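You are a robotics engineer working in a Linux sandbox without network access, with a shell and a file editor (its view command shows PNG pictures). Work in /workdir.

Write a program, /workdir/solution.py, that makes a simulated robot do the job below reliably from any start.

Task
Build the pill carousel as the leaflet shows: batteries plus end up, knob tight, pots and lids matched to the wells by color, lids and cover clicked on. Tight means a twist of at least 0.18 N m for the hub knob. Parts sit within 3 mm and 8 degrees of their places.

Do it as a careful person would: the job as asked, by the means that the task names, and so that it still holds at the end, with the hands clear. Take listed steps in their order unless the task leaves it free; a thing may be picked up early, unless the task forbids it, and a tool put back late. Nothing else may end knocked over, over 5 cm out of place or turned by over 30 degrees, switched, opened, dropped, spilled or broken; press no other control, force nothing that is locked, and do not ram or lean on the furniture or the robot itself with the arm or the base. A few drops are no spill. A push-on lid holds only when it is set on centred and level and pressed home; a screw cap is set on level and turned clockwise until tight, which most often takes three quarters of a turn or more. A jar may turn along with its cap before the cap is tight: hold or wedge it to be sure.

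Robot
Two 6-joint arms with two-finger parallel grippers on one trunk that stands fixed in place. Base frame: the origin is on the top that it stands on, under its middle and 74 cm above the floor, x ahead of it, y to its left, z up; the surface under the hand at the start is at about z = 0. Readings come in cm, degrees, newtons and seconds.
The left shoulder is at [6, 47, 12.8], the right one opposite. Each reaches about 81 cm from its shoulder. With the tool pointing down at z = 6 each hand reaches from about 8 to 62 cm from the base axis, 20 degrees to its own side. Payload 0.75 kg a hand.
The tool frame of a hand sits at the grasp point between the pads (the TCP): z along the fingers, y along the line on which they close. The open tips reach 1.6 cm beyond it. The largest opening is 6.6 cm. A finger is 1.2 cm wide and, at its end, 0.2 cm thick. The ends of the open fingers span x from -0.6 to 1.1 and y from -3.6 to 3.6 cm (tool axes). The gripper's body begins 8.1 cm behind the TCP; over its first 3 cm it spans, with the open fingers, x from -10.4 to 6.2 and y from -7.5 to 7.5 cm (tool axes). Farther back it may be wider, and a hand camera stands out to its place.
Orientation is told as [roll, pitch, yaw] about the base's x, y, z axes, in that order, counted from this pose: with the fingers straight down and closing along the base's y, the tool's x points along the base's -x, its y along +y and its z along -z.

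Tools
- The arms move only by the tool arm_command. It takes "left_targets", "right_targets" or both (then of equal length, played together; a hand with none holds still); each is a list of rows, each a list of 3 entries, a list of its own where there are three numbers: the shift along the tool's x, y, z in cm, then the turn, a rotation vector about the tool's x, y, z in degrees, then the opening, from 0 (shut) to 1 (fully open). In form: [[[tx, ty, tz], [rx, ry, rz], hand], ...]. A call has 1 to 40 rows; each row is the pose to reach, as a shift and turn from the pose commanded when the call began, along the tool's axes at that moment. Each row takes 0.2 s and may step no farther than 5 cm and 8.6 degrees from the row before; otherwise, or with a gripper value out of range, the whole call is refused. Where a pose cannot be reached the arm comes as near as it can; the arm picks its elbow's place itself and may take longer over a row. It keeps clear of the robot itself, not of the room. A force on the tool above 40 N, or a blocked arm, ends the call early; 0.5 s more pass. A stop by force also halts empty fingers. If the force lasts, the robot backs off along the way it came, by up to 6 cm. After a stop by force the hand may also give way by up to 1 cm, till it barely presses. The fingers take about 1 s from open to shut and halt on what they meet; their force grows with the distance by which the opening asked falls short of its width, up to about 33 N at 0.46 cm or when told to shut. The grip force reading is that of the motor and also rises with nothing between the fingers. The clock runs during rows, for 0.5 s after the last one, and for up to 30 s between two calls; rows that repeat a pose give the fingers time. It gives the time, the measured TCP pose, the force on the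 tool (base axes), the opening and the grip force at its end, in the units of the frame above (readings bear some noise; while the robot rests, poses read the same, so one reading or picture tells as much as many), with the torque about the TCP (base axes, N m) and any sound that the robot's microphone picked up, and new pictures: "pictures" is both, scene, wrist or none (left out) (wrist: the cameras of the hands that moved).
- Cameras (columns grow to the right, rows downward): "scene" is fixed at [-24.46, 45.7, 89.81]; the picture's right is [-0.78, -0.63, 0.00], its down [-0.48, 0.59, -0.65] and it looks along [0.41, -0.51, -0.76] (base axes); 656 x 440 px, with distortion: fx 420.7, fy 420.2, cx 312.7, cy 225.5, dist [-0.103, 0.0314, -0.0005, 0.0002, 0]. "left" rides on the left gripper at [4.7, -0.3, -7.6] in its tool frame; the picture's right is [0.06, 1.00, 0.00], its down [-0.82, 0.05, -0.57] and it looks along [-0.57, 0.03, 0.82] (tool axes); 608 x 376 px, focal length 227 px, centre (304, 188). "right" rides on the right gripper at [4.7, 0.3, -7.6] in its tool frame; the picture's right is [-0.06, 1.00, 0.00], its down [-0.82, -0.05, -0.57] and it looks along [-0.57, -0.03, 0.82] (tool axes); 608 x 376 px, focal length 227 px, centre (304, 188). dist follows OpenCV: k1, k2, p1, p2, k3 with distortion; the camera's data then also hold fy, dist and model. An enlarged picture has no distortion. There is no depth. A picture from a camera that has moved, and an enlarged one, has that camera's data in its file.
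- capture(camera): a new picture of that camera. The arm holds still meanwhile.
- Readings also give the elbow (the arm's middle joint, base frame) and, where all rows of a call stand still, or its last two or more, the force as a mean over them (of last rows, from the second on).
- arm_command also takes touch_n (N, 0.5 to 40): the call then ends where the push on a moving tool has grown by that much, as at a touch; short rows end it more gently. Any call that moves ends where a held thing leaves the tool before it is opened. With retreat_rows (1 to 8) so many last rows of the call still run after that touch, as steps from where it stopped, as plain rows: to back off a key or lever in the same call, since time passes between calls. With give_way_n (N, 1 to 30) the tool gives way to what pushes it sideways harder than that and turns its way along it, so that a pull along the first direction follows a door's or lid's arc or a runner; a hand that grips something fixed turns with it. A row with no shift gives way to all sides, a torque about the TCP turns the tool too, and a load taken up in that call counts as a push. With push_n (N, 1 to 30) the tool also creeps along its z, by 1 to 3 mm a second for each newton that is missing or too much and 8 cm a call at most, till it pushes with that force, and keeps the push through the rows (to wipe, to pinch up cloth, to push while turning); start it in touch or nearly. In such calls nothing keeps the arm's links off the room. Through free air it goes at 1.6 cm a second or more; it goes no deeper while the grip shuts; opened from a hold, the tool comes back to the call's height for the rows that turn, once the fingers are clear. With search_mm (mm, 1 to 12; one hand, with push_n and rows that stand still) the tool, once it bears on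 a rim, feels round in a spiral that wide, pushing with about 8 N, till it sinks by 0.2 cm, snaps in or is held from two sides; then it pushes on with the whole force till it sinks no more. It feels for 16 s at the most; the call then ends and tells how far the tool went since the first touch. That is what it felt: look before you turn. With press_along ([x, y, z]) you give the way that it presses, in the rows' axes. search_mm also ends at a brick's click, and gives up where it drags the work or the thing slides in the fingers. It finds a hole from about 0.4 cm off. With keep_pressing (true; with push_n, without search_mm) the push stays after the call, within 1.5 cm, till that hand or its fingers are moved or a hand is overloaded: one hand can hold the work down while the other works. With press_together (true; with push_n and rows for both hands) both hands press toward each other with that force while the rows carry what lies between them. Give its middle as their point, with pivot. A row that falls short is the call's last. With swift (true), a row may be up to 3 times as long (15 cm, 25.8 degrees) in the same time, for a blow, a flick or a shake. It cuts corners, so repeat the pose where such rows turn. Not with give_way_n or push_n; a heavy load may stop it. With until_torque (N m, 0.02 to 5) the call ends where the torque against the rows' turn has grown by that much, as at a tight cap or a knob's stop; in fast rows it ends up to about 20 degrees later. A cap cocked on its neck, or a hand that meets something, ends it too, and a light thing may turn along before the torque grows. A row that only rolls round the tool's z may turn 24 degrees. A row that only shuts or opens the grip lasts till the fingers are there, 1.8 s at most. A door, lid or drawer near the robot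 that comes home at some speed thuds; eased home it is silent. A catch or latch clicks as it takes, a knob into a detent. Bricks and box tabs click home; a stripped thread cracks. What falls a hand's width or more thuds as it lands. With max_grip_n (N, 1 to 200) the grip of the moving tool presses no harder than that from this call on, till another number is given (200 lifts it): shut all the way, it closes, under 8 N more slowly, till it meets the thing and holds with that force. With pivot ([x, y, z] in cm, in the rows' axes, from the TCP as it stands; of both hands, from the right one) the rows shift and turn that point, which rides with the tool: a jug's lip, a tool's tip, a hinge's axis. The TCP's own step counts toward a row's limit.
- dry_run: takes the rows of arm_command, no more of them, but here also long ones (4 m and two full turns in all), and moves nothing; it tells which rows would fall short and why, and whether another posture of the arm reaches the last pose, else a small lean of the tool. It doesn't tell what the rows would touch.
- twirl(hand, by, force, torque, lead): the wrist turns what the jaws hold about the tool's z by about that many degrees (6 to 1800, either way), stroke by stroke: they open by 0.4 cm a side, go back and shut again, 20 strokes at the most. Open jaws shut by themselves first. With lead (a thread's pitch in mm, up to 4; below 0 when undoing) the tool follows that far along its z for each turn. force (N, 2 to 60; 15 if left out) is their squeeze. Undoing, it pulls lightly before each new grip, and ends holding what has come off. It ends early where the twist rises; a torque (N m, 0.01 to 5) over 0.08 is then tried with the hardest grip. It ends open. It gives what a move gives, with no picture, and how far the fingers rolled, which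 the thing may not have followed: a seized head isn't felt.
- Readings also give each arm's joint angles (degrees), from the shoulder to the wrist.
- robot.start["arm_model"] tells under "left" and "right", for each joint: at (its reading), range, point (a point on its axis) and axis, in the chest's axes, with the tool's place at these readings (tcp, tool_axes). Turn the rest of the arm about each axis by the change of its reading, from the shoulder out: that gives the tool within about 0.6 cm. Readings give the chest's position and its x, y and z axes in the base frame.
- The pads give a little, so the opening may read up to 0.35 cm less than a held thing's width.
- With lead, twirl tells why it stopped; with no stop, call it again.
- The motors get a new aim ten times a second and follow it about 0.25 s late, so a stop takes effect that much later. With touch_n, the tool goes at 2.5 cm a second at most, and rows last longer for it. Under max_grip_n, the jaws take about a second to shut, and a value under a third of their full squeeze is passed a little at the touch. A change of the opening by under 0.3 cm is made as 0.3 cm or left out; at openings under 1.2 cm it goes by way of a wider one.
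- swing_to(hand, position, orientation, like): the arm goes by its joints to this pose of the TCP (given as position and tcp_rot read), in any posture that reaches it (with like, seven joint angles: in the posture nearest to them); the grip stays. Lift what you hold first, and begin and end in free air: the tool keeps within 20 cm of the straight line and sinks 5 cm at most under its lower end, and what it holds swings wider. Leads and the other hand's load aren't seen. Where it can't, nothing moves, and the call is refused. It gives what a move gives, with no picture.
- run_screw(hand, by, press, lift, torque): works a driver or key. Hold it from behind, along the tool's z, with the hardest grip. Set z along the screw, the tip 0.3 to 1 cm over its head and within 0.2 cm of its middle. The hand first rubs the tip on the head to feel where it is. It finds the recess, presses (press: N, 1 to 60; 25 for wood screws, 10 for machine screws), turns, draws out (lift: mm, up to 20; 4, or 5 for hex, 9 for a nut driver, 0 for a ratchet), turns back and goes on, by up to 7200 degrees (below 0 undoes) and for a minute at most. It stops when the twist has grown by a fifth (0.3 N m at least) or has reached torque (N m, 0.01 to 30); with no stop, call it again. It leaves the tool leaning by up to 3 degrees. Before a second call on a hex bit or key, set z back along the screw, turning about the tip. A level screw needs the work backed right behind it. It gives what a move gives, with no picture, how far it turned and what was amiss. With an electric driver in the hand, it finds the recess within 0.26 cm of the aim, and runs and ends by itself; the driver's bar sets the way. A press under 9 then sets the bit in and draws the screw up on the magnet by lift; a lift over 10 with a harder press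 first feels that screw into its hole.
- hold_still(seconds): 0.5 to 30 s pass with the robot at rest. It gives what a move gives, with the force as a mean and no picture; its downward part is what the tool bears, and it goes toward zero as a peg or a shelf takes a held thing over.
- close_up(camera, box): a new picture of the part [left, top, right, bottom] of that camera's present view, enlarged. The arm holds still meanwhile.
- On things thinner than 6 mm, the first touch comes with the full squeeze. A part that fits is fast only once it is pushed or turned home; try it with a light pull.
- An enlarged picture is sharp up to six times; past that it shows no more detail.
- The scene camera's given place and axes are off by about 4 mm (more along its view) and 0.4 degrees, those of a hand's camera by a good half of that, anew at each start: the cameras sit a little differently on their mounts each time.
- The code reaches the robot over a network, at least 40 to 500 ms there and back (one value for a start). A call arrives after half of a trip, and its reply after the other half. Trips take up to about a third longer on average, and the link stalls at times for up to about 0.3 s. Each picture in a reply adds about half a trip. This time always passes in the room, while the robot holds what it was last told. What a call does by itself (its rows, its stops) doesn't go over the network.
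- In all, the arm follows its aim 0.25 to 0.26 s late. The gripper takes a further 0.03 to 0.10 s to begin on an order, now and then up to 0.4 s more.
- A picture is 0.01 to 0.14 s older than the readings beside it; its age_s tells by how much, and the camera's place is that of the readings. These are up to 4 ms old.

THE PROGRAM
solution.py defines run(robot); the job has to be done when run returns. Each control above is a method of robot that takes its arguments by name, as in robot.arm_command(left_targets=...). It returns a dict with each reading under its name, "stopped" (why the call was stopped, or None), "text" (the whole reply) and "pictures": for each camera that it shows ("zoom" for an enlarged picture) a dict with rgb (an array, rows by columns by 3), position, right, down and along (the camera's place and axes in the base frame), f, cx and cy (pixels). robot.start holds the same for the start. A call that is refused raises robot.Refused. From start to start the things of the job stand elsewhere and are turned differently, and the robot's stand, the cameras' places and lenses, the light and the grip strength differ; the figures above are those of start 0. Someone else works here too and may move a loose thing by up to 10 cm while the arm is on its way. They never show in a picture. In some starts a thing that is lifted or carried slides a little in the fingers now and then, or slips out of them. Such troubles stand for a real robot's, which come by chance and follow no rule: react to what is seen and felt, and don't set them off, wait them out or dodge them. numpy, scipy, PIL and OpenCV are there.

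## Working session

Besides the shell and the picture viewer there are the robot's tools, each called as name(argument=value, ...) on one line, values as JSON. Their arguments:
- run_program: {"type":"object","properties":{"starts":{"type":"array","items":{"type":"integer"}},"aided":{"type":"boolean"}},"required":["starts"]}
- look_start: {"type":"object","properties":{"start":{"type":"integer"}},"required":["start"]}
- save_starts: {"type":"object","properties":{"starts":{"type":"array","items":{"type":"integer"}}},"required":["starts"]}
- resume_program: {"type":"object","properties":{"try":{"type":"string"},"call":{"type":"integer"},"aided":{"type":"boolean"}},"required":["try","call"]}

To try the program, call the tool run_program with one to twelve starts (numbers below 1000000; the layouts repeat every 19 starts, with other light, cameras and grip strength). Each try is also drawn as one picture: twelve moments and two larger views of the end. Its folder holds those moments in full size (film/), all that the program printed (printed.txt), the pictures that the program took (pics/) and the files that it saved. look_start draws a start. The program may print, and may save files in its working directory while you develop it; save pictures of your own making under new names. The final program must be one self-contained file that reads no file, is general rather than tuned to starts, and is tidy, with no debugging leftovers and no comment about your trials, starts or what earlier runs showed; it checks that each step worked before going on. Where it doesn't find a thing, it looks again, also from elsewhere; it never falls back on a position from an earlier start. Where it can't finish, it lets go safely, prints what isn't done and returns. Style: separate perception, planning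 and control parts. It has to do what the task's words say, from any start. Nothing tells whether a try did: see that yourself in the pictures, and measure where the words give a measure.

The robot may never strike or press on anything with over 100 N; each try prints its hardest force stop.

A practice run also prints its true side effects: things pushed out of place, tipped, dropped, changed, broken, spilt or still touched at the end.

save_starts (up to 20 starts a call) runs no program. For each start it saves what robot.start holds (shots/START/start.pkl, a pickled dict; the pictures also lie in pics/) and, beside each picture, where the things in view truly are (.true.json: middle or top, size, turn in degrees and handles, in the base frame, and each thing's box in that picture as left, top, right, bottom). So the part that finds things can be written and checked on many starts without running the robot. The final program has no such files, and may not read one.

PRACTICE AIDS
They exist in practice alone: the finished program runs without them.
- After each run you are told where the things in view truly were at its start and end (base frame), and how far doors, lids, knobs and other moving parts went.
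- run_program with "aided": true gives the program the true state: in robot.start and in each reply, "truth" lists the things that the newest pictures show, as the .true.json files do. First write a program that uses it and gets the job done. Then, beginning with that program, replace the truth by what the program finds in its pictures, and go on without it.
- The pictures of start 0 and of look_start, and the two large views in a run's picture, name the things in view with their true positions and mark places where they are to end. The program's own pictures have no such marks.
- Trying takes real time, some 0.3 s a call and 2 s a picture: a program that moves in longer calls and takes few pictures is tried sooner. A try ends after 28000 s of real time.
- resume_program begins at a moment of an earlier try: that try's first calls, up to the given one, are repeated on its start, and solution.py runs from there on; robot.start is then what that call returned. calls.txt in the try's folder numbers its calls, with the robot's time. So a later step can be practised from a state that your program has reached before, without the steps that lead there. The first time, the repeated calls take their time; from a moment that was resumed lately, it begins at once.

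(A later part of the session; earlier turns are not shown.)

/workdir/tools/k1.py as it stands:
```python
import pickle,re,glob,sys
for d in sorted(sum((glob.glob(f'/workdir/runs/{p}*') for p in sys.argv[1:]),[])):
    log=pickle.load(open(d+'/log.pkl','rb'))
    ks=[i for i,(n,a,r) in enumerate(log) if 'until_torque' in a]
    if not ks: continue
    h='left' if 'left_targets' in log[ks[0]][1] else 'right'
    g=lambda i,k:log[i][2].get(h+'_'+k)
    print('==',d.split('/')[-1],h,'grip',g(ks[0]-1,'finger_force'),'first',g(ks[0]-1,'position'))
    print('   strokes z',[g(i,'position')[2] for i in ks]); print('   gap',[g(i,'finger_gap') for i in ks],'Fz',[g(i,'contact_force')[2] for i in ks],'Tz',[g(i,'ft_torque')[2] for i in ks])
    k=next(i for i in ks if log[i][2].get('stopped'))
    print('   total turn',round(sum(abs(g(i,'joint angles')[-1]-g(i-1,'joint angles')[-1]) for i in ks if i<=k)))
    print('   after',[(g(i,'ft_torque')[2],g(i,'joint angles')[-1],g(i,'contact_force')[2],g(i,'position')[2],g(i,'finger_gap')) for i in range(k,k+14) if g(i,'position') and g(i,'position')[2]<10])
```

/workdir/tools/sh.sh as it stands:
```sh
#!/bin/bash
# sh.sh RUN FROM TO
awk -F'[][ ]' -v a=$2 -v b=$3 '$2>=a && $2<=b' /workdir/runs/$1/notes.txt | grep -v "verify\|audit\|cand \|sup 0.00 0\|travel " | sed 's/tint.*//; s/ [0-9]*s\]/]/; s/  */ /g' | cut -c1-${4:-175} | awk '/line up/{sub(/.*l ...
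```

run_program(starts=[19,21,23,26,28,31])

```text
start 19: the program ran to its end; ended at 1581 s after 817 calls; force stops 0; side effects: none; picture: runs/029_start19/film.png
truly, at the start (base frame, cm): carousel base middle [24.3, 0.3, 3.5], turned -89.0 degrees; battery middle [7.4, 32.0, 2.5], turned -8.0 degrees; battery middle [18.6, 44.8, 2.5], turned 54.0 degrees; pill pot middle [4.7, -12.6, 1.7], turned -177.0 degrees; pill pot middle [24.3, -51.5, 1.7], turned 61.0 degrees; pill pot middle [25.1, -35.3, 1.7], turned -51.0 degrees; pill pot middle [16.4, -35.0, 1.7], turned 18.0 degrees; pill pot middle [26.8, -29.0, 1.7], turned -95.0 degrees; pill pot middle [9.3, -21.4, 1.7], turned -71.0 degrees; pill pot middle [19.8, -17.4, 1.7], turned -73.0 degrees; brass bushing middle [6.8, -3.4, 1.9], turned 101.0 degrees; day wheel middle [32.5, 27.1, 1.8], turned -80.0 degrees; pill pot lid middle [35.2, -50.2, 0.6], turned -17.0 degrees; pill pot lid middle [47.2, -27.7, 0.6], turned -124.0 degrees; pill pot lid middle [30.8, -18.9, 0.6], turned -98.0 degrees; pill pot lid middle [33.9, -35.7, 0.6], turned -82.0 degrees
truly, at the end (base frame, cm): carousel base middle [24.3, 0.4, 3.5], turned -88.0 degrees; pill pot middle [19.2, 3.4, 4.5], turned 134.0 degrees; pill pot middle [21.4, 8.4, 4.5], turned -132.0 degrees; pill pot middle [26.9, 9.9, 4.5], turned 27.0 degrees; pill pot middle [31.3, 6.4, 4.5], turned 142.0 degrees; pill pot middle [31.4, 0.9, 4.5], turned -77.0 degrees; pill pot middle [27.2, -2.7, 4.5], turned -25.0 degrees; pill pot middle [21.7, -1.6, 4.5], turned -58.0 degrees; day wheel middle [25.6, 3.6, 4.2], turned -89.0 degrees; pill pot lid middle [19.2, 3.3, 6.1], turned 75.0 degrees; pill pot lid middle [21.4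, 8.4, 5.9], turned -124.0 degrees; pill pot lid middle [26.9, 9.9, 5.9], turned -22.0 degrees; pill pot lid middle [31.3, 6.4, 5.9], turned -38.0 degrees; pill pot lid middle [31.4, 0.9, 5.9], turned 20.0 degrees; pill pot lid middle [27.2, -2.7, 5.9], turned 175.0 degrees; pill pot lid middle [21.7, -1.6, 5.9], turned 72.0 degrees
The carousel is built.

start 21: the program ran to its end; ended at 1685 s after 809 calls; force stops 0; side effects: none; picture: runs/029_start21/film.png
truly, at the start (base frame, cm): carousel base middle [25.9, 3.9, 3.5], turned -16.0 degrees; battery middle [37.3, 50.1, 2.5], turned -100.0 degrees; battery middle [8.7, 27.2, 2.5], turned 142.0 degrees; pill pot middle [12.7, -17.8, 1.7], turned 50.0 degrees; pill pot middle [12.4, -34.3, 1.7], turned 123.0 degrees; pill pot middle [31.2, -29.3, 1.7], turned -61.0 degrees; pill pot middle [23.6, -35.9, 1.7], turned 128.0 degrees; pill pot middle [31.2, -22.7, 1.7], turned -95.0 degrees; pill pot middle [21.8, -24.8, 1.7], turned -170.0 degrees; pill pot middle [30.5, -15.6, 1.7], turned 26.0 degrees; brass bushing middle [57.1, 39.8, 1.9], turned -12.0 degrees; day wheel middle [40.9, 33.2, 1.8], turned -74.0 degrees; pill pot lid middle [36.9, -41.3, 0.6], turned 180.0 degrees; pill pot lid middle [45.9, -19.0, 0.6], turned -108.0 degrees; pill pot lid middle [38.5, -15.0, 0.6], turned -96.0 degrees; pill pot lid middle [41.3, -30.5, 0.6], turned 156.0 degrees
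truly, at the end (base frame, cm): carousel base middle [25.8, 4.1, 3.5], turned -16.0 degrees; pill pot middle [22.0, 0.1, 4.5], turned 86.0 degrees; pill pot middle [17.5, 3.4, 4.5], turned -67.0 degrees; pill pot middle [17.4, 8.9, 4.5], turned -57.0 degrees; pill pot middle [21.6, 12.6, 4.5], turned -149.0 degrees; pill pot middle [27.1, 11.5, 4.5], turned 15.0 degrees; pill pot middle [29.7, 6.5, 4.5], turned 166.0 degrees; pill pot middle [27.4, 1.4, 4.5], turned -14.0 degrees; brass bushing middle [23.2, 6.4, 4.3], turned -57.0 degrees; day wheel middle [23.2, 6.3, 4.2], turned -11.0 degrees; pill pot lid middle [22.0, 0.1, 5.9], turned 161.0 degrees; pill pot lid middle [17.5, 3.4, 5.9], turned -59.0 degrees; pill pot lid middle [17.4, 8.9, 5.9], turned -76.0 degrees; pill pot lid middle [21.6, 12.6, 5.9], turned -155.0 degrees; pill pot lid middle [27.1, 11.5, 5.9], turned 69.0 degrees; pill pot lid middle [29.7, 6.5, 5.9], turned -75.0 degrees
The carousel is built.

start 23: the program ran to its end; ended at 517 s after 231 calls; force stops 0; side effects: none; picture: runs/029_start23/film.png
truly, at the start (base frame, cm): carousel base middle [24.4, 3.1, 3.5], turned -90.0 degrees; battery middle [22.9, 34.0, 2.5], turned -10.0 degrees; battery middle [35.6, 61.5, 2.5], turned -65.0 degrees; pill pot middle [16.7, -16.0, 1.7], turned 78.0 degrees; pill pot middle [6.0, -30.0, 1.7], turned 127.0 degrees; pill pot middle [29.3, -33.5, 1.7], turned 33.0 degrees; pill pot middle [12.1, -23.6, 1.7], turned 174.0 degrees; pill pot middle [26.4, -24.7, 1.7], turned 167.0 degrees; pill pot middle [19.2, -23.1, 1.7], turned 147.0 degrees; pill pot middle [31.0, -15.1, 1.7], turned -75.0 degrees; brass bushing middle [24.1, 40.5, 1.9], turned 17.0 degrees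; day wheel middle [39.2, 33.7, 1.8], turned -76.0 degrees; pill pot lid middle [32.1, -45.8, 0.6], turned 95.0 degrees; pill pot lid middle [48.3, -21.6, 0.6], turned 115.0 degrees; pill pot lid middle [39.9, -15.0, 0.6], turned -98.0 degrees; pill pot lid middle [38.8, -33.7, 0.6], turned -58.0 degrees
truly, at the end (base frame, cm): carousel base middle [24.4, 3.1, 3.5], turned -90.0 degrees; battery middle [27.8, -7.3, 4.9], turned 4.0 degrees; battery middle [24.1, -7.5, 4.9], turned -172.0 degrees; pill pot middle [16.7, -16.0, 1.7], turned 78.0 degrees; pill pot middle [6.0, -30.0, 1.7], turned 127.0 degrees; pill pot middle [29.3, -33.5, 1.7], turned 33.0 degrees; pill pot middle [12.1, -23.6, 1.7], turned 174.0 degrees; pill pot middle [26.4, -24.7, 1.7], turned 167.0 degrees; pill pot middle [19.2, -23.1, 1.7], turned 147.0 degrees; pill pot middle [31.0, -15.1, 1.7], turned -75.0 degrees; brass bushing middle [24.1, 40.5, 1.9], turned 17.0 degrees; day wheel middle [39.2, 33.7, 1.8], turned -76.0 degrees; pill pot lid middle [32.1, -45.8, 0.6], turned 95.0 degrees; pill pot lid middle [48.3, -21.6, 0.6], turned 115.0 degrees; pill pot lid middle [39.9, -15.0, 0.6], turned -98.0 degrees; pill pot lid middle [38.8, -33.7, 0.6], turned -58.0 degrees
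Stopped: the cover is nowhere to be seen. Not fitted: cover, bushing, wheel, knob, green pot, yellow pot, orange pot, red pot, pink pot, purple pot, blue pot, green lid, yellow lid, orange lid, red lid, pink lid, purple lid, blue lid.

start 26: the program ran to its end; ended at 1092 s after 484 calls; force stops 0; side effects: none; picture: runs/029_start26/film.png
truly, at the start (base frame, cm): carousel base middle [37.3, -4.5, 3.5], turned 0.0 degrees; battery middle [19.0, 19.3, 2.5], turned -99.0 degrees; battery middle [24.0, 33.4, 2.5], turned 130.0 degrees; pill pot middle [18.6, -15.4, 1.7], turned 45.0 degrees; pill pot middle [18.9, -55.3, 1.7], turned 101.0 degrees; pill pot middle [30.2, -42.0, 1.7], turned -94.0 degrees; pill pot middle [10.1, -32.4, 1.7], turned 167.0 degrees; pill pot middle [31.7, -28.7, 1.7], turned -84.0 degrees; pill pot middle [22.5, -33.4, 1.7], turned 59.0 degrees; pill pot middle [24.8, -22.5, 1.7], turned 146.0 degrees; brass bushing middle [31.5, 45.8, 1.9], turned 5.0 degrees; day wheel middle [41.0, 23.5, 1.8], turned -65.0 degrees; pill pot lid middle [42.1, -54.0, 0.6], turned -100.0 degrees; pill pot lid middle [48.0, -33.3, 0.6], turned -104.0 degrees; pill pot lid middle [42.6, -22.2, 0.6], turned -89.0 degrees; pill pot lid middle [39.0, -42.8, 0.6], turned -94.0 degrees
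truly, at the end (base frame, cm): carousel base middle [35.6, -5.2, 3.5], turned 2.0 degrees; pill pot middle [18.6, -15.4, 1.7], turned 45.0 degrees; pill pot middle [18.9, -55.3, 1.7], turned 101.0 degrees; pill pot middle [30.2, -42.0, 1.7], turned -94.0 degrees; pill pot middle [10.1, -32.4, 1.7], turned 167.0 degrees; pill pot middle [31.7, -28.7, 1.7], turned -84.0 degrees; pill pot middle [22.5, -33.4, 1.7], turned 59.0 degrees; pill pot middle [24.8, -22.5, 1.7], turned 146.0 degrees; brass bushing middle [32.4, -3.8, 4.3], turned -47.0 degrees; day wheel middle [32.5, -3.7, 4.2], turned 2.0 degrees; pill pot lid middle [42.1, -54.0, 0.6], turned -100.0 degrees; pill pot lid middle [48.0, -33.3, 0.6], turned -104.0 degrees; pill pot lid middle [42.6, -22.2, 0.6], turned -89.0 degrees; pill pot lid middle [39.0, -42.8, 0.6], turned -94.0 degrees; pill pot lid middle [49.0, -21.6, 0.6], turned -171.0 degrees; pill pot lid middle [59.4, -32.2, 0.6], turned 59.0 degrees
Stopped: the knob is nowhere to be seen. Not fitted: knob, green pot, yellow pot, orange pot, red pot, pink pot, purple pot, blue pot, green lid, yellow lid, orange lid, red lid, pink lid, purple lid, blue lid.

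start 28: the program ran to its end; ended at 1729 s after 836 calls; force stops 0; side effects: none; picture: runs/029_start28/film.png
truly, at the start (base frame, cm): carousel base middle [32.5, 5.9, 3.5], turned -90.0 degrees; battery middle [22.5, 34.2, 2.5], turned 6.0 degrees; battery middle [7.8, 33.6, 2.5], turned 84.0 degrees; pill pot middle [14.5, -13.5, 1.7], turned -111.0 degrees; pill pot middle [19.3, -40.2, 1.7], turned -44.0 degrees; pill pot middle [31.5, -29.2, 1.7], turned 170.0 degrees; pill pot middle [14.3, -26.2, 1.7], turned -111.0 degrees; pill pot middle [20.8, -13.8, 1.7], turned -70.0 degrees; pill pot middle [28.3, -21.6, 1.7], turned -85.0 degrees; pill pot middle [31.3, -12.0, 1.7], turned -112.0 degrees; brass bushing middle [36.5, 52.4, 1.9], turned -1.0 degrees; day wheel middle [40.3, 34.2, 1.8], turned -79.0 degrees; pill pot lid middle [33.5, -45.3, 0.6], turned 161.0 degrees; pill pot lid middle [45.6, -26.0, 0.6], turned -89.0 degrees; pill pot lid middle [46.4, -12.7, 0.6], turned 47.0 degrees; pill pot lid middle [39.0, -33.4, 0.6], turned -73.0 degrees
truly, at the end (base frame, cm): carousel base middle [32.5, 5.9, 3.5], turned -90.0 degrees; battery middle [32.1, -4.7, 4.9], turned -27.0 degrees; pill pot middle [27.6, 9.2, 4.5], turned -130.0 degrees; pill pot middle [35.6, 15.1, 4.5], turned -148.0 degrees; pill pot middle [39.9, 11.4, 4.5], turned -51.0 degrees; pill pot middle [39.6, 5.9, 4.5], turned -64.0 degrees; pill pot middle [35.1, 2.5, 4.5], turned -15.0 degrees; pill pot middle [29.8, 4.0, 4.5], turned -99.0 degrees; day wheel middle [34.0, 8.9, 4.2], turned -92.0 degrees; pill pot lid middle [27.6, 9.2, 5.9], turned -170.0 degrees; pill pot lid middle [30.1, 14.1, 5.9], turned -2.0 degrees; pill pot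 lid middle [35.6, 15.1, 5.9], turned 135.0 degrees; pill pot lid middle [39.9, 11.4, 5.9], turned 14.0 degrees; pill pot lid middle [39.6, 5.9, 5.9], turned 6.0 degrees; pill pot lid middle [35.1, 2.5, 6.1], turned 41.0 degrees; pill pot lid middle [29.8, 4.0, 5.9], turned 14.0 degrees
The carousel is built.

start 31: the program ran to its end; ended at 1656 s after 831 calls; force stops 0; side effects: none; picture: runs/029_start31/film.png
truly, at the start (base frame, cm): carousel base middle [32.5, 5.9, 3.5], turned -90.0 degrees; battery middle [21.2, 48.5, 2.5], turned -117.0 degrees; battery middle [13.4, 29.1, 2.5], turned 0.0 degrees; pill pot middle [9.1, -1.8, 1.7], turned 54.0 degrees; pill pot middle [26.7, -38.5, 1.7], turned 148.0 degrees; pill pot middle [31.9, -30.8, 1.7], turned -97.0 degrees; pill pot middle [13.4, -23.0, 1.7], turned -93.0 degrees; pill pot middle [22.3, -13.4, 1.7], turned -90.0 degrees; pill pot middle [25.8, -24.4, 1.7], turned -95.0 degrees; pill pot middle [30.3, -15.3, 1.7], turned 100.0 degrees; brass bushing middle [22.4, 37.9, 1.9], turned 62.0 degrees; day wheel middle [39.5, 34.3, 1.8], turned -61.0 degrees; pill pot lid middle [42.9, -38.6, 0.6], turned -30.0 degrees; pill pot lid middle [62.6, -18.9, 0.6], turned 156.0 degrees; pill pot lid middle [47.4, -13.1, 0.6], turned 118.0 degrees; pill pot lid middle [39.5, -30.1, 0.6], turned -77.0 degrees
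truly, at the end (base frame, cm): carousel base middle [32.5, 5.9, 3.5], turned -90.0 degrees; pill pot middle [35.3, 15.2, 4.5], turned -53.0 degrees; pill pot middle [39.6, 11.8, 4.5], turned -44.0 degrees; pill pot middle [39.7, 6.2, 4.5], turned -70.0 degrees; pill pot middle [35.4, 2.7, 4.5], turned -65.0 degrees; pill pot middle [30.0, 3.9, 4.5], turned 129.0 degrees; brass bushing middle [34.0, 9.0, 4.3], turned 32.0 degrees; day wheel middle [34.0, 9.0, 4.2], turned -90.0 degrees; pill pot lid middle [27.6, 8.9, 5.9], turned 29.0 degrees; pill pot lid middle [29.9, 13.9, 5.9], turned 36.0 degrees; pill pot lid middle [35.3, 15.2, 5.9], turned 149.0 degrees; pill pot lid middle [39.7, 11.8, 5.9], turned -30.0 degrees; pill pot lid middle [39.7, 6.2, 5.9], turned -60.0 degrees; pill pot lid middle [35.4, 2.7, 5.9], turned 8.0 degrees; pill pot lid middle [30.0, 3.9, 5.9], turned 30.0 degrees; battery cover middle [34.0, -4.6, 5.7], turned 90.0 degrees
The carousel is built.
```

```bash
cd /workdir && for s in 19 21 23 26 28 31; do echo == $s; grep -h "INJECT\|MISHAP\|found\|SEARCH\|INSPECT" runs/029_start$s/notes.txt | awk '/INJECT/{f=1} f' | grep -v "injected" | cut -c1-130 | sed 's/ p[0-9]* [0-9]*s//; s/sup .*//' | tr '\n' ';' | cut -c1-2400; echo; done
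```

```text
== 19
[58] INJECT battery row 1 [1.  2.2 4.1 6.4];[63] SEARCH battery [ 7.66 31.81];[67] found battery [ 7.85 31.9  -0.51] ;[99] INJECT battery row 1 [1.  2.3 4.1 4.3];[104] SEARCH battery [18.7 42.5];[108] found battery [18.96 45.17 -0.51] ;[157] INJECT cover row 1 [1.1 2.3 4.2 4.3];[162] SEARCH cover [28.86 46.03];[166] found cover [ 28.95  48.62 100.36] ;[214] INJECT bushing row 2 [1.6 2.8 4.6 7.3 8.9];[219] SEARCH bushing [ 7.81 -2.25];[223] found bushing [ 7.05 -3.14  0.01] ;[254] INJECT wheel row 1 [1.3 2.6 4.4 7.1];[259] SEARCH wheel [32.86 27.16];[263] found wheel [ 32.76  27.3  -79.96] ;[291] INJECT knob row 2 [ 1.2  2.4  4.2  7.  10.2];[296] SEARCH knob [13.24 25.03];[300] found knob [13.26 25.19 -0.03] ;[372] INJECT green pot row 2 [1.2 2.4 4.2 6.4 6.3];[377] SEARCH green pot [ 16.06 -31.33];[381] found green pot [ 16.08 -34.94   0.02] ;[489] INJECT red pot row 2 [1.3 2.5 4.4 7.1 8.6];[494] SEARCH red pot [  6.24 -12.08];[498] found red pot [  4.7  -12.21   0.09] ;[559] INJECT blue pot row 2 [1.3 2.5 4.3 6.1 6.1];[564] SEARCH blue pot [ 29.14 -26.71];[568] found blue pot [ 26.7  -29.57   0.05] ;[591] INJECT green lid row 1 [1.3 2.5 4.3 7. ];[596] SEARCH green lid [ 33.47 -35.93];[600] found green lid [ 33.25 -36.    -0.02] ;[695] INJECT red lid row 1 [1.3 2.5 4.4 7.1];[700] SEARCH red lid [ 34.71 -50.32];[704] found red lid [ 34.4  -50.31   0.16] ;[779] INJECT blue lid row 2 [1.6 2.8 4.7 7.4 7.8];[784] SEARCH blue lid [ 37.24 -16.93];[788] found blue lid [ 37.25 -18.67   0.08] ;[816] INSPECT [] [ 0.1  -0.09 -0.58];

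== 21
[53] INJECT battery row 1 [1.3 2.5 4.4 6.6];[58] SEARCH battery [37.01 49.69];[62] found battery [36.81 50.2   0.05] ;[86] INJECT battery row 2 [1.2 2.4 4.2 6.5 6.2];[91] SEARCH battery [11.43 24.55];[95] found battery [ 8.46 27.   -0.33] ;[125] INJECT cover row 1 [1.5 2.7 4.5 7.2];[130] SEARCH cover [39.35 60.05];[134] found cover [39.21 59.82 26.61] ;[169] INJECT bushing row 1 [1.7 2.9 4.7 7.4];[174] SEARCH bushing [56.82 39.89];[178] found bushing [56.45 39.96 -0.03] ;[206] INJECT wheel row 2 [ 1.4  2.6  4.4  7.2 10.4];[211] SEARCH wheel [40.87 33.19];[215] found wheel [ 40.65  33.29 -73.59] ;[225] MISHAP the wheel has slid in the fingers ;[244] INJECT knob row 2 [ 1.2  2.4  4.3  7.  10.3];[249] SEARCH knob [24.86 43.34];[253] found knob [24.99 43.43  0.  ] ;[322] INJECT green pot row 2 [1.2 2.4 4.3 6.5 6.5];[327] SEARCH green pot [ 22.48 -33.62];[331] found green pot [ 23.93 -36.14   0.01] ;[407] INJECT red pot row 1 [1.3 2.6 4.4 6.1];[412] SEARCH red pot [ 13.2  -17.76];[416] found red pot [ 12.97 -18.33  -0.06] ;[476] INJECT blue pot row 1 [1.4 2.6 2.4 2.2];[481] SEARCH blue pot [ 27.54 -20.43];[485] found blue pot [ 31.29 -23.15   0.06] ;[523] INJECT green lid row 1 [1.6 2.3 2.2 2.1];[528] SEARCH green lid [ 37.18 -30.13];[532] found green lid [ 41.31 -30.59   0.  ] ;[628] INJECT red lid row 2 [1.3 2.5 4.3 7.1 8.6];[633] SEARCH red lid [ 36.63 -39.58];[637] found red lid [ 36.83 -40.95   0.01] ;[719] INJECT blue lid row 1 [2.1 2.7 2.6 2.3];[724] SEARCH blue lid [45.16 -6.08];[728] found blue lid [48.11 -3.09  0.  ] ;[771] INSPECT [] [ 0.03 -0.1   4.77];[781] INSPECT [] [ 0.03 -0.09  4.63];[791] INSPECT [] [ 0.04 -0.09  4.55];[802] INSPECT [] [ 0.04 -0.09  4.49];

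== 23
[53] INJECT battery row 2 [1.3 2.5 4.3 7.1 8.6];[58] SEARCH battery [36.3  60.27];[62] found battery [34.91 61.58  0.  ] ;[88] INJECT battery row 1 [1.2 2.4 4.3 6.2];[93] SEARCH battery [22.85 33.88];[97] found battery [22.41 34.29  0.02] ;[127] MISHAP the fingers missed the cover ;[129] SEARCH cover [46.24 51.77];[132] found cover [40.24 47.16 60.21] ;[141] INJECT cover row 2 [ 1.4  2.6  4.4  7.1 10.3];[146] SEARCH cover [40.1  47.63];[160] SEARCH cover [40.1  47.63];

== 26
[53] INJECT battery row 1 [1.1 2.3 4.1 6.4];[58] SEARCH battery [23.59 33.54];[62] found battery [22.9  33.57  0.01] ;[89] INJECT battery row 2 [1.3 2.5 4.3 6.6 6.1];[94] SEARCH battery [21.21 17.21];[98] found battery [17.94 19.19 -0.23] ;[128] INJECT cover row 1 [1.5 2.7 4.5 4.2];[133] SEARCH cover [38.41 44.57];[137] found cover [39.3  46.44 27.49] ;[189] INJECT bushing row 2 [ 1.3  2.5  4.3  7.  10.3];[194] SEARCH bushing [30.42 45.88];[198] found bushing [30.23 45.8  -0.21] ;[230] INJECT wheel row 2 [ 1.5  2.7  4.5  7.2 10.4];[235] SEARCH wheel [40.46 24.31];[239] found wheel [ 40.18  24.11 -64.66] ;[267] INJECT knob row 2 [1.1 2.3 1.9 2.  2. ];[272] SEARCH knob [15.52 18.14];[276] found knob [15.22 25.69 -0.37] ;[374] MISHAP stopped in row 1 (right hand): the held thing left the tool; the commanded pose is now the measured one ;[380] MISHAP the knob is not where it was ;[381] SEARCH knob [33.76 -1.55];[396] SEARCH knob [33.76 -1.55];

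== 28
[53] INJECT battery row 2 [1.1 2.3 4.1 6.3 6.1];[58] SEARCH battery [23.89 30.52];[62] found battery [23.   34.23 -0.01] ;[88] INJECT battery row 1 [1.  2.2 4.  4. ];[93] SEARCH battery [ 8.89 31.17];[97] found battery [ 8.27 33.63 -0.41] ;[140] INJECT cover row 1 [1.  2.2 4.  6.8];[145] SEARCH cover [26.6  51.77];[149] found cover [26.41 52.01 -7.87] ;[188] INJECT bushing row 1 [1.4 2.6 4.4 7.1];[193] SEARCH bushing [37.04 52.24];[197] found bushing [36.83 52.13  0.01] ;[225] INJECT wheel row 1 [1.4 2.7 4.5 7.2];[230] SEARCH wheel [40.88 34.14];[234] found wheel [ 40.75  34.21 -79.1 ] ;[261] INJECT knob row 1 [1.2 2.4 4.3 7. ];[266] SEARCH knob [14.04 21.77];[270] found knob [13.92 21.97  0.03] ;[340] INJECT green pot row 2 [1.2 2.4 4.2 6.1 6.1];[345] SEARCH green pot [ 15.31 -22.73];[349] found green pot [ 14.75 -26.23   0.16] ;[452] INJECT red pot row 1 [1.4 2.6 4.4 6.6];[457] SEARCH red pot [ 15.5  -13.09];[461] found red pot [ 15.09 -13.76  -0.03] ;[523] INJECT blue pot row 1 [1.4 2.6 4.4 7.2];[528] SEARCH blue pot [ 21.46 -13.83];[532] found blue pot [ 21.52 -14.32   0.02] ;[556] INJECT green lid row 1 [1.4 2.2 2.2 2.1];[561] SEARCH green lid [ 35.28 -32.44];[565] found green lid [ 39.46 -33.98   0.02] ;[689] INJECT red lid row 2 [1.3 2.5 2.1 2.1 2. ];[694] SEARCH red lid [ 31.22 -38.64];[698] found red lid [ 33.87 -45.93   0.19] ;[796] INJECT blue lid row 1 [2.6 3.8 5.6 8.3];[801] SEARCH blue lid [ 56.8  -19.81];[805] found blue lid [ 56.58 -20.03   0.02] ;[835] INSPECT [] [ 0.12 -0.03 -2.53];

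== 31
[53] INJECT battery row 1 [1.1 2.4 4.2 6.2];[58] SEARCH battery [14.07 28.52];[62] found battery [13.73 29.2  -0.36] ;[86] INJECT battery row 2 [1.1 2.4 4.2 4.2 4.2];[91] SEARCH battery [25.94 45.2 ];[95] found battery [21.37 48.58 -0.  ] ;[138] INJECT cover row 1 [1.3 2.6 4.4 7.1];[143] SEARCH cover [36.74 56.51];[147] found cover [36.57 56.6  50.21] ;[181] INJECT bushing row 2 [ 1.1  2.3  4.2  6.9 10.1];[186] SEARCH bushing [22.72 37.88];[190] found bushing [22.68 38.01  0.09] ;[218] INJECT wheel row 2 [ 1.5  2.7  4.5  7.2 10.4];[223] SEARCH wheel [39.69 34.06];[227] found wheel [ 39.64  34.33 -60.85] ;[254] INJECT knob row 1 [1.1 2.3 4.2 6.9];[259] SEARCH knob [10.86 22.38];[263] found knob [10.74 22.74 -0.02] ;[339] INJECT green pot row 2 [1.2 2.  2.  2.  2.1];[344] SEARCH green pot [ 15.25 -15.77];[348] found green pot [ 13.62 -23.35  -0.  ] ;[451] INJECT red pot row 1 [1.5 2.7 4.5 6.7];[456] SEARCH red pot [ 9.54 -2.  ];[460] found red pot [ 9.05 -2.29 -0.01] ;[523] INJECT blue pot row 2 [ 1.4  2.6  4.4  7.2 10.4];[528] SEARCH blue pot [ 22.57 -13.48];[532] found blue pot [ 22.41 -13.48  -0.02] ;[557] INJECT green lid row 1 [1.5 2.3 2.2 2.1];[562] SEARCH green lid [ 35.62 -29.14];[566] found green lid [ 39.76 -30.13  -0.05] ;[686] INJECT red lid row 2 [1.4 2.2 2.1 1.9 1.8];[691] SEARCH red lid [ 36.31 -36.42];[695] found red lid [ 43.17 -38.58  -0.05] ;[790] INJECT blue lid row 0 [2.2 3.4 5.2];[795] SEARCH blue lid [48.8  -2.67];[799] found blue lid [48.63 -2.93 -0.01] ;[830] INSPECT [] [ 0.13 -0.01 -0.12];
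```

View /workdir/runs/029_start23/film.png

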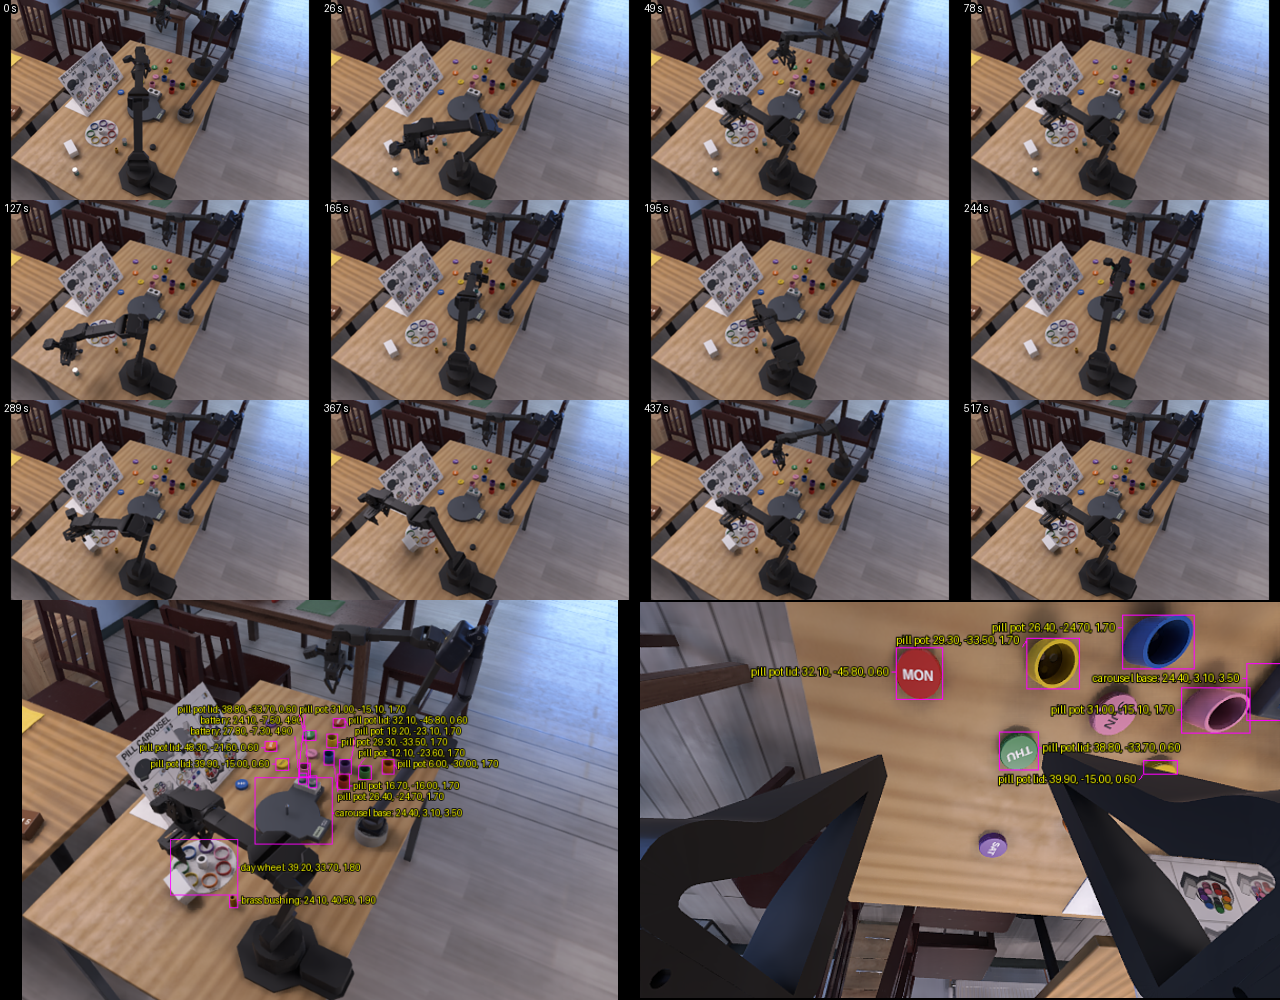

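```bash
cd /workdir && tools/sh.sh 029_start26 277 385 170
```

```text
[278 p58] observe knob left sup 0.74 99 miss [-0.09 -0.05 0.07] [0.17 0.28 0. ] sur 0.42 now [15.14 25.62 -0.44] 
[280 p58] slide off [-0.06 0.04 0.03] F [0.8, -0.1, -1.2]
      LU  0 [-0.06 0.05]
[281 p58] slide off [-0.1 0.1 -0.06] F [-1.2, 1.6, -0.9]
[282 p58] gripped knob gap 3.16 32.90 off [-0.07 0.07 -0.06]
[284 p59] in hand knob sup 0.53 166 firm pos [-0.04 -0.21 1.94] moved [ 0.05 -0.21 -0.1 ] [-0.15 0.41 0.02] 
[285 p59] slide off [-0.08 0.02 0.15] F [-0.9, 4.0, -1.9]
[288 p59] slide off [ 0.02 -0.08 0.14] F [2.3, -11.4, 0.7]
[288 p59] MOVE knob right cost 0.15 lean -0.00 twist -2.27 2.54 play 0.90 0.90 stop None
[292 p60] observe knob right sup 0.73 96 miss [-0.07 0.2 0.09] [-0.38 0.02 -0. ] sur 0.61 now [ 16.37 -4.38 -16.1 ] 
[294 p60] slide off [ 0.13 -0.17 -0.09] F [0.1, -2.0, -3.1]
      LU  0 [ 0.14 -0.15] 1 [-0.05 -0.05]
[296 p60] slide off [ 0.06 -0.19 -0.08] F [-1.1, 0.9, -1.8]
[297 p60] gripped knob gap 3.09 33.50 off [ 0.01 -0.14 -0.07]
[299 p61] in hand knob sup 0.49 154 firm pos [-0.24 -0.28 1.9 ] moved [-0.1 -0.28 -0.13] [-0.22 0.28 0.01] 
[299 p61] observe wheel right sup 0.55 707 miss [-0.11 0.23 0.05] [-0.48 -0.18 -0.21] sur 1.73 now [-0.01 -0.01 -0.35] 
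[300 p61] slide off [-0.05 -0.08 0. ] F [-2.0, -2.8, -2.9]
[301 p62] in hand knob sup 0.54 170 firm pos [-0.25 -0.3 1.91] moved [-0.1 -0.28 -0.15] [-0.2 0.32 0.01] 
[301 p62] observe wheel right sup 0.56 571 miss [-0.02 -0.01 0.04] [-0.43 0.25 -0.11] sur 1.47 now [-0.01 -0.01 -0.44] 
      LU  0 [-0.04 -0.09] 1 [-0.02 -0.02]
[303 p62] dip moved [-0.05 -0.43 -0.28 -0.02 0.1 0.04]
[303 p62] ENTRY knob 0.55 -0.01 [33.74 -2.25 6.99] F [-6.9, -10.6, -3.1] stretch 54.78 
[303 p62] CHECKPOINT 303 knob down
[304 p62] press 2 z [33.73 -2.26 6.98] F [1.8, 4.9, 6.6] 
[305 p62] stroke z [32.99 -1.92 6.93] [0.06, -0.06, 0.16] 3.07
[309 p62] slide off [-0.12 -0.08 -0.03] F [0.3, 1.8, -1.1]
[311 p62] stroke z [32.91 -2.21 6.86] [-0.03, 0.03, 0.09] 3.17
[315 p62] slide off [0.06 0.04 0.28] F [2.2, 5.3, -0.1]
[317 p62] stroke z [32.69 -1.73 6.99] [-0.03, 0.09, 0.09] 2.96
[321 p62] slide off [ 0.04 -0.14 -0.19] F [-0.1, -0.6, -2.9]
[323 p62] stroke z [32.68 -2.14 6.48] [-0.07, -0.01, 0.11] 3.16
[327 p62] slide off [-0.04 -0.02 -0.04] F [-1.5, -1.5, -2.6]
[329 p62] stroke z [32.57 -1.99 6.53] [-0.06, 0.09, 0.09] 3.10
[333 p62] slide off [ 0.02 -0.18 0.08] F [-5.7, -9.9, -3.4]
[335 p62] stroke z [32.61 -1.83 6.53] [0.19, -0.11, 0.11] 3.10
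[339 p62] slide off [ 0.01 -0.06 0.16] F [-3.6, -7.1, -1.8]
[341 p62] stroke z [32.56 -1.74 6.52] [0.05, 0.12, 0.13] 3.02
[345 p62] slide off [0.06 0.02 0.14] F [1.3, 2.7, -0.3]
[347 p62] stroke z [32.58 -1.81 6.37] [-0.16, -0.03, 0.07] 3.16
[351 p62] slide off [-0.05 -0.17 0.05] F [-4.7, -7.7, -2.4]
[353 p62] stroke z [32.54 -1.84 6.22] [0.16, -0.12, 0.16] 3.16
[357 p62] slide off [-0.06 -0.13 -0.02] F [-4.3, -9.1, -3.6]
[359 p62] STOPPED stopped in row 12 (right hand): the torque grew by the amount asked; the commanded pose is now the measured one
[361 p62] nip [-0.26, -0.07, 0.29] -1.73 3.04 
[362 p62] nip [0.02, 0.2, 0.35] -1.46 3.04 
[363 p62] nip [0.07, 0.05, 0.37] -1.68 3.04 
[364 p62] nip [0.19, 0.07, 0.42] -1.92 3.04 
[365 p62] nip [0.16, 0.08, 0.48] -1.87 3.04 
[366 p62] nip [0.01, -0.05, 0.32] -1.71 3.00 
[367 p62] nip [0.03, 0.13, -0.1] -0.50 2.90 
[368 p62] nip [0.12, -0.07, -0.03] -0.77 2.83 
[371 p62] slide off [-0.04 0.07 0.02] F [-7.5, -12.4, -1.7]
[373 p62] STOPPED stopped in row 2 (right hand): the torque grew by the amount asked; the commanded pose is now the measured one
[374 p62] STOPPED stopped in row 1 (right hand): the held thing left the tool; the commanded pose is now the measured one
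[374 p62] MISHAP stopped in row 1 (right hand): the held thing left the tool; the commanded pose is now the measured one 
[376 p62] slide off [ 0.01 0.13 -0.25] F [4.2, 7.0, 1.1]
[377 p62] slide off [-0.09 -0.04 -0.37] F [0.2, 1.1, -1.0]
[377 p62] MOVE knob right cost 0.45 lean -0.00 twist 0.56 2.37 play 0.90 0.90 stop None
[380 p63] observe knob right sup 0.41 97 miss [-0.36 1.78 0.73] [ 1.3 -0.64 0.01] sur inf now [ 0.09 0.72 118.97] 
[380 p63] MISHAP the knob is not where it was 
[381 p63] slide off [-0.03 -0.09 -0.03] F [0.1, -1.1, -1.7]
[381 p63] SEARCH knob [33.76 -1.55]
```

```bash
cd /workdir/tools && cat pics.py; python k1.py 029
```

```text
from dev import *
# pics.py run cols scale p1 p2 ... (picture counters as in notes)
run=sys.argv[1]; fs=sorted(f for f in glob.glob(f'/workdir/runs/{run}/pics/*.png') if not os.path.basename(f).startswith('000')); sc=float(sys.argv[3]); ps=[]
L=pickle.load(open(f'/workdir/runs/{run}/log.pkl','rb')); fs=fs[len(fs)-sum(len(r.get('pictures',())) for _,_,r in L[1:]):]
for a in sys.argv[4:]: ps+=list(range(int(a.split('-')[0]),int(a.split('-')[-1])+1))
mont([label(cv2.resize(np.array(Image.open(fs[p-1]).convert('RGB')),None,fx=sc,fy=sc,interpolation=cv2.INTER_AREA),f'p{p}') for p in ps],int(sys.argv[2]))
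== 029_start19 left grip 32.2 first [25.73, 3.94, 9.07]
   strokes z [8.98, 8.96, 8.79, 8.66, 8.51, 8.47, 8.44, 8.36]
   gap [3.19, 3.31, 3.17, 3.29, 3.2, 3.24, 3.26, 3.2] Fz [3.9, -0.3, 0.1, -0.7, -0.8, 0.0, 0.0, -0.8] Tz [0.08, 0.11, 0.16, 0.16, 0.16, 0.09, 0.13, -0.39]
   total turn 2157
   after [(-0.39, -26.2, -0.8, 8.36, 3.2), (0.28, -26.0, 0.7, 8.36, 3.17), (0.36, -27.4, 0.3, 8.36, 3.17), (0.42, -29.5, 0.7, 8.36, 3.17), (0.44, -31.2, -0.2, 8.36, 3.17), (0.5, -33.4, 0.0, 8.37, 3.17), (0.02, -34.3, 0.2, 8.37, 4.57)]
== 029_start21 left grip 29.4 first [23.24, 5.99, 9.27]
   strokes z [9.2, 9.16, 9.04, 8.98, 8.83, 8.74, 8.64, 8.62]
   gap [3.25, 3.26, 3.21, 3.3, 3.18, 3.32, 3.2, 3.2] Fz [-2.6, 0.0, 0.5, 0.0, 0.3, -0.3, 0.3, 0.5] Tz [0.17, 0.16, 0.14, 0.15, 0.11, 0.1, 0.13, -0.24]
   total turn 2173
   after [(-0.24, -49.6, 0.5, 8.62, 3.2), (0.01, -49.5, 1.9, 8.61, 3.16), (0.57, -50.3, 3.3, 8.61, 3.16), (0.6, -52.4, 3.9, 8.61, 3.16), (0.11, -53.5, 0.0, 8.61, 4.67)]
== 029_start26 right grip 32.8 first [34.48, -3.45, 8.66]
   strokes z [8.61, 8.52, 8.65, 8.15, 8.19, 8.19, 8.17, 8.03, 7.88, 7.74, 7.85]
   gap [3.07, 3.17, 2.96, 3.16, 3.1, 3.1, 3.02, 3.16, 3.16, 3.06, 2.53] Fz [-0.8, 0.0, -0.1, 0.5, -0.6, -0.3, 0.6, -0.1, -1.1, 1.0, -6.1] Tz [0.16, 0.09, 0.09, 0.11, 0.09, 0.11, 0.13, 0.07, 0.16, -0.23, -0.15]
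   total turn 2774
   after [(-0.23, 30.2, 1.0, 7.74, 3.06), (0.2, 29.9, 0.3, 7.74, 3.04), (0.29, 31.6, 2.1, 7.73, 3.04), (0.35, 33.8, 0.2, 7.74, 3.04), (0.37, 35.6, 0.2, 7.75, 3.04), (0.42, 37.4, -0.5, 7.75, 3.04), (0.48, 39.4, 0.7, 7.75, 3.04), (0.32, 41.6, 0.3, 7.74, 3.0), (-0.1, 44.7, 1.5, 7.75, 2.9), (-0.03, 46.5, -0.4, 7.74, 2.83), (-0.14, 46.5, 0.6, 7.74, 4.62), (-0.05, -154.3, 1.7, 7.86, 4.62), (0.01, -155.7, -1.7, 7.74, 4.65), (-0.06, -155.7, -0.1, 7.76, 3.02)]
== 029_start28 left grip 32.7 first [34.38, 9.28, 9.06]
   strokes z [9.01, 8.9, 8.88, 8.81, 8.77, 8.54, 8.54, 8.44]
   gap [3.3, 3.21, 3.25, 3.26, 3.2, 3.3, 3.16, 3.2] Fz [7.2, -0.3, -0.4, 0.6, -0.7, -0.5, -0.9, 1.6] Tz [0.2, 0.11, 0.19, 0.2, 0.09, 0.14, 0.16, -0.43]
   total turn 2167
   after [(-0.43, -45.5, 1.6, 8.44, 3.2), (-0.01, -45.2, 1.1, 8.44, 3.16), (0.47, -46.4, 1.2, 8.44, 3.16), (0.49, -48.4, 0.9, 8.44, 3.16), (0.14, -49.3, -0.2, 8.43, 4.67)]
== 029_start31 left grip 32.5 first [34.14, 9.09, 9.0]
   strokes z [8.94, 8.82, 8.79, 8.77, 8.68, 8.51, 8.23, 8.23]
   gap [3.3, 3.16, 3.3, 3.19, 3.22, 3.28, 3.16, 3.16] Fz [5.4, -1.2, 0.2, 0.6, 0.3, 0.5, 0.0, 0.6] Tz [0.16, 0.09, 0.11, 0.09, 0.12, 0.09, 0.1, -0.29]
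   total turn 2169
   after [(-0.29, -47.6, 0.6, 8.23, 3.16), (0.21, -47.3, 0.1, 8.23, 3.14), (0.35, -48.6, 1.5, 8.23, 3.14), (0.38, -50.5, 0.0, 8.23, 3.14), (0.42, -52.5, 1.1, 8.23, 3.14), (0.45, -54.4, 2.1, 8.23, 3.14), (0.53, -56.6, 1.0, 8.23, 3.14), (0.11, -57.5, 1.1, 8.23, 4.65)]
```

```bash
cd /workdir/tools && python pics.py 029_start26 2 0.8 59 61 62 63; grep -h "MOVE\|in hand" ../runs/029_start26/notes.txt | sed 's/tint.*//; s/cost.*//' | cut -c1-130; grep -h "in hand knob" ../runs/02[789]*/notes.txt | sed 's/.*pos//; s/moved.*//' | tr '\n' ' '
```

```text
[44 p20 139s] MOVE battery left 
[62 p22 177s] MOVE battery left 
[70 p24 193s]    in hand battery sup 0.74 196 firm pos [ 1.61 -0.    4.15] moved [ 0.06 -0.02 -0.04] [ 0.13  0.17 -0.08] 
[72 p25 197s]    in hand battery sup 0.65 211 firm pos [ 1.6  -0.06  4.14] moved [ 0.11 -0.02 -0.08] [ 0.12  0.56 -0.04] 
[82 p26 219s] MOVE battery left 
[98 p28 244s] MOVE battery left 
[106 p30 258s]    in hand battery sup 0.70 209 firm pos [ 1.35 -0.09  4.2 ] moved [ 0.11 -0.09 -0.11] [-0.21  0.16  0.07] 
[108 p31 261s]    in hand battery sup 0.67 229 firm pos [ 1.34 -0.1   4.21] moved [ 0.11 -0.08 -0.1 ] [-0.28  0.19  0.12] 
[121 p32 287s] MOVE cover left 
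[137 p34 309s] MOVE cover left 
[145 p36 326s]    in hand cover sup 0.83 256 firm pos [ 0.34 -0.16  4.11] moved [ 0.06 -0.15 -0.04] [-0.12  0.53 -0.15] 
[149 p36 334s] MOVE cover right 
[161 p39 359s]    in hand cover sup 0.76 228 firm pos [ 1.09 -0.25  3.64] moved [ 0.03 -0.24 -0.14] [-0.67 -0.48  0.13] 
[163 p40 364s]    in hand cover sup 0.72 224 firm pos [ 1.07 -0.29  3.68] moved [ 0.02 -0.26 -0.1 ] [-0.28 -1.23  0.18] 
[181 p41 393s] MOVE bushing left 
[198 p43 413s] MOVE bushing left 
[206 p45 426s]    in hand bushing sup 0.69 157 firm pos [ 0.58 -0.2   3.58] moved [ 0.02 -0.2   0.  ] [ 0.4   0.26 -0.07] 
[208 p46 428s]    in hand bushing sup 0.68 163 firm pos [ 0.58 -0.19  3.58] moved [ 0.02 -0.2   0.01] [ 0.36  0.36 -0.07] 
[220 p47 451s] MOVE wheel left 
[239 p50 475s] MOVE wheel left 
[249 p53 493s]    in hand wheel sup 0.66 867 firm pos [ 0.62 -0.19  3.47] moved [ 0.02 -0.18  0.08] [0.05 0.3  0.12] 
[251 p54 497s]    in hand wheel sup 0.65 867 firm pos [ 0.62 -0.19  3.47] moved [ 0.02 -0.18  0.09] [0.04 0.29 0.12] 
[258 p55 513s] MOVE knob left 
[276 p57 533s] MOVE knob left 
[284 p59 545s]    in hand knob sup 0.53 166 firm pos [-0.04 -0.21  1.94] moved [ 0.05 -0.21 -0.1 ] [-0.15  0.41  0.02] 
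[288 p59 552s] MOVE knob right 
[299 p61 570s]    in hand knob sup 0.49 154 firm pos [-0.24 -0.28  1.9 ] moved [-0.1  -0.28 -0.13] [-0.22  0.28  0.01] 
[301 p62 574s]    in hand knob sup 0.54 170 firm pos [-0.25 -0.3   1.91] moved [-0.1  -0.28 -0.15] [-0.2   0.32  0.01] 
[377 p62 783s] MOVE knob right 
 [-0.06 -0.08  1.97]   [-0.08 -0.08  1.98]   [ 0.2  -0.08  2.05]   [ 0.23 -0.09  2.02]   [-0.17  0.16  2.08]   [-0.15  0.16  2.07]   [ 0.11 -0.16  2.1 ]   [-0.11 -0.24  2.01]   [-0.14 -0.26  1.97]   [0.02 0.02 2.18]   [-0.07 -0.17  2.24]   [-0.12 -0.19  2.28]   [-0.1   0.04  2.29]   [-0.1   0.02  2.29]   [ 0.02 -0.03  2.08]   [ 0.03 -0.02  2.05]   [ 0.22 -0.09  1.85]   [ 0.24 -0.1   1.84]   [-0.12 -0.09  2.15]   [0.08 0.01 1.83]   [ 0.07 -0.    1.81]   [0.06 0.02 2.19]   [0.08 0.01 2.18]   [-0.29  0.02  2.1 ]   [-0.32  0.02  2.07]   [-0.02  0.17  2.27]   [-0.02  0.17  2.29]   [0.1  0.   1.99]   [-0.03 -0.04  2.07]   [-0.06 -0.05  2.04]   [-0.16 -0.    2.07]   [-0.14  0.    2.06]   [-0.08 -0.07  2.19]   [-0.06 -0.07  2.19]   [-0.09 -0.    2.3 ]   [-0.09 -0.01  2.3 ]   [-0.02  0.03  2.05]   [-0.02  0.03  2.02]   [ 0.   -0.25  1.98]   [ 0.03 -0.28  1.98]   [-0.05  0.02  1.73]   [-0.23  0.03  2.22]   [-0.25  0.03  2.21]   [-0.05 -0.1   2.06]   [-0.07 -0.1   2.05]   [-0.15 -0.11  2.17]   [-0.14 -0.12  2.16]   [ 0.03 -0.05  2.1 ]   [ 0.03 -0.05  2.1 ]   [ 0.03 -0.01  2.16]   [ 0.   -0.01  2.15]   [-0.14  0.07  2.15]   [-0.11  0.08  2.15]   [-0.08  0.07  2.1 ]   [-0.05  0.07  2.1 ]   [-0.2  -0.06  2.12]   [-0.23 -0.06  2.1 ]   [-0.04 -0.21  1.94]   [-0.24 -0.28  1.9 ]   [-0.25 -0.3   1.91]   [ 0.09 -0.02  2.18]   [ 0.12 -0.01  2.17]   [ 0.11 -0.07  1.94]   [ 0.13 -0.07  1.94]  
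```

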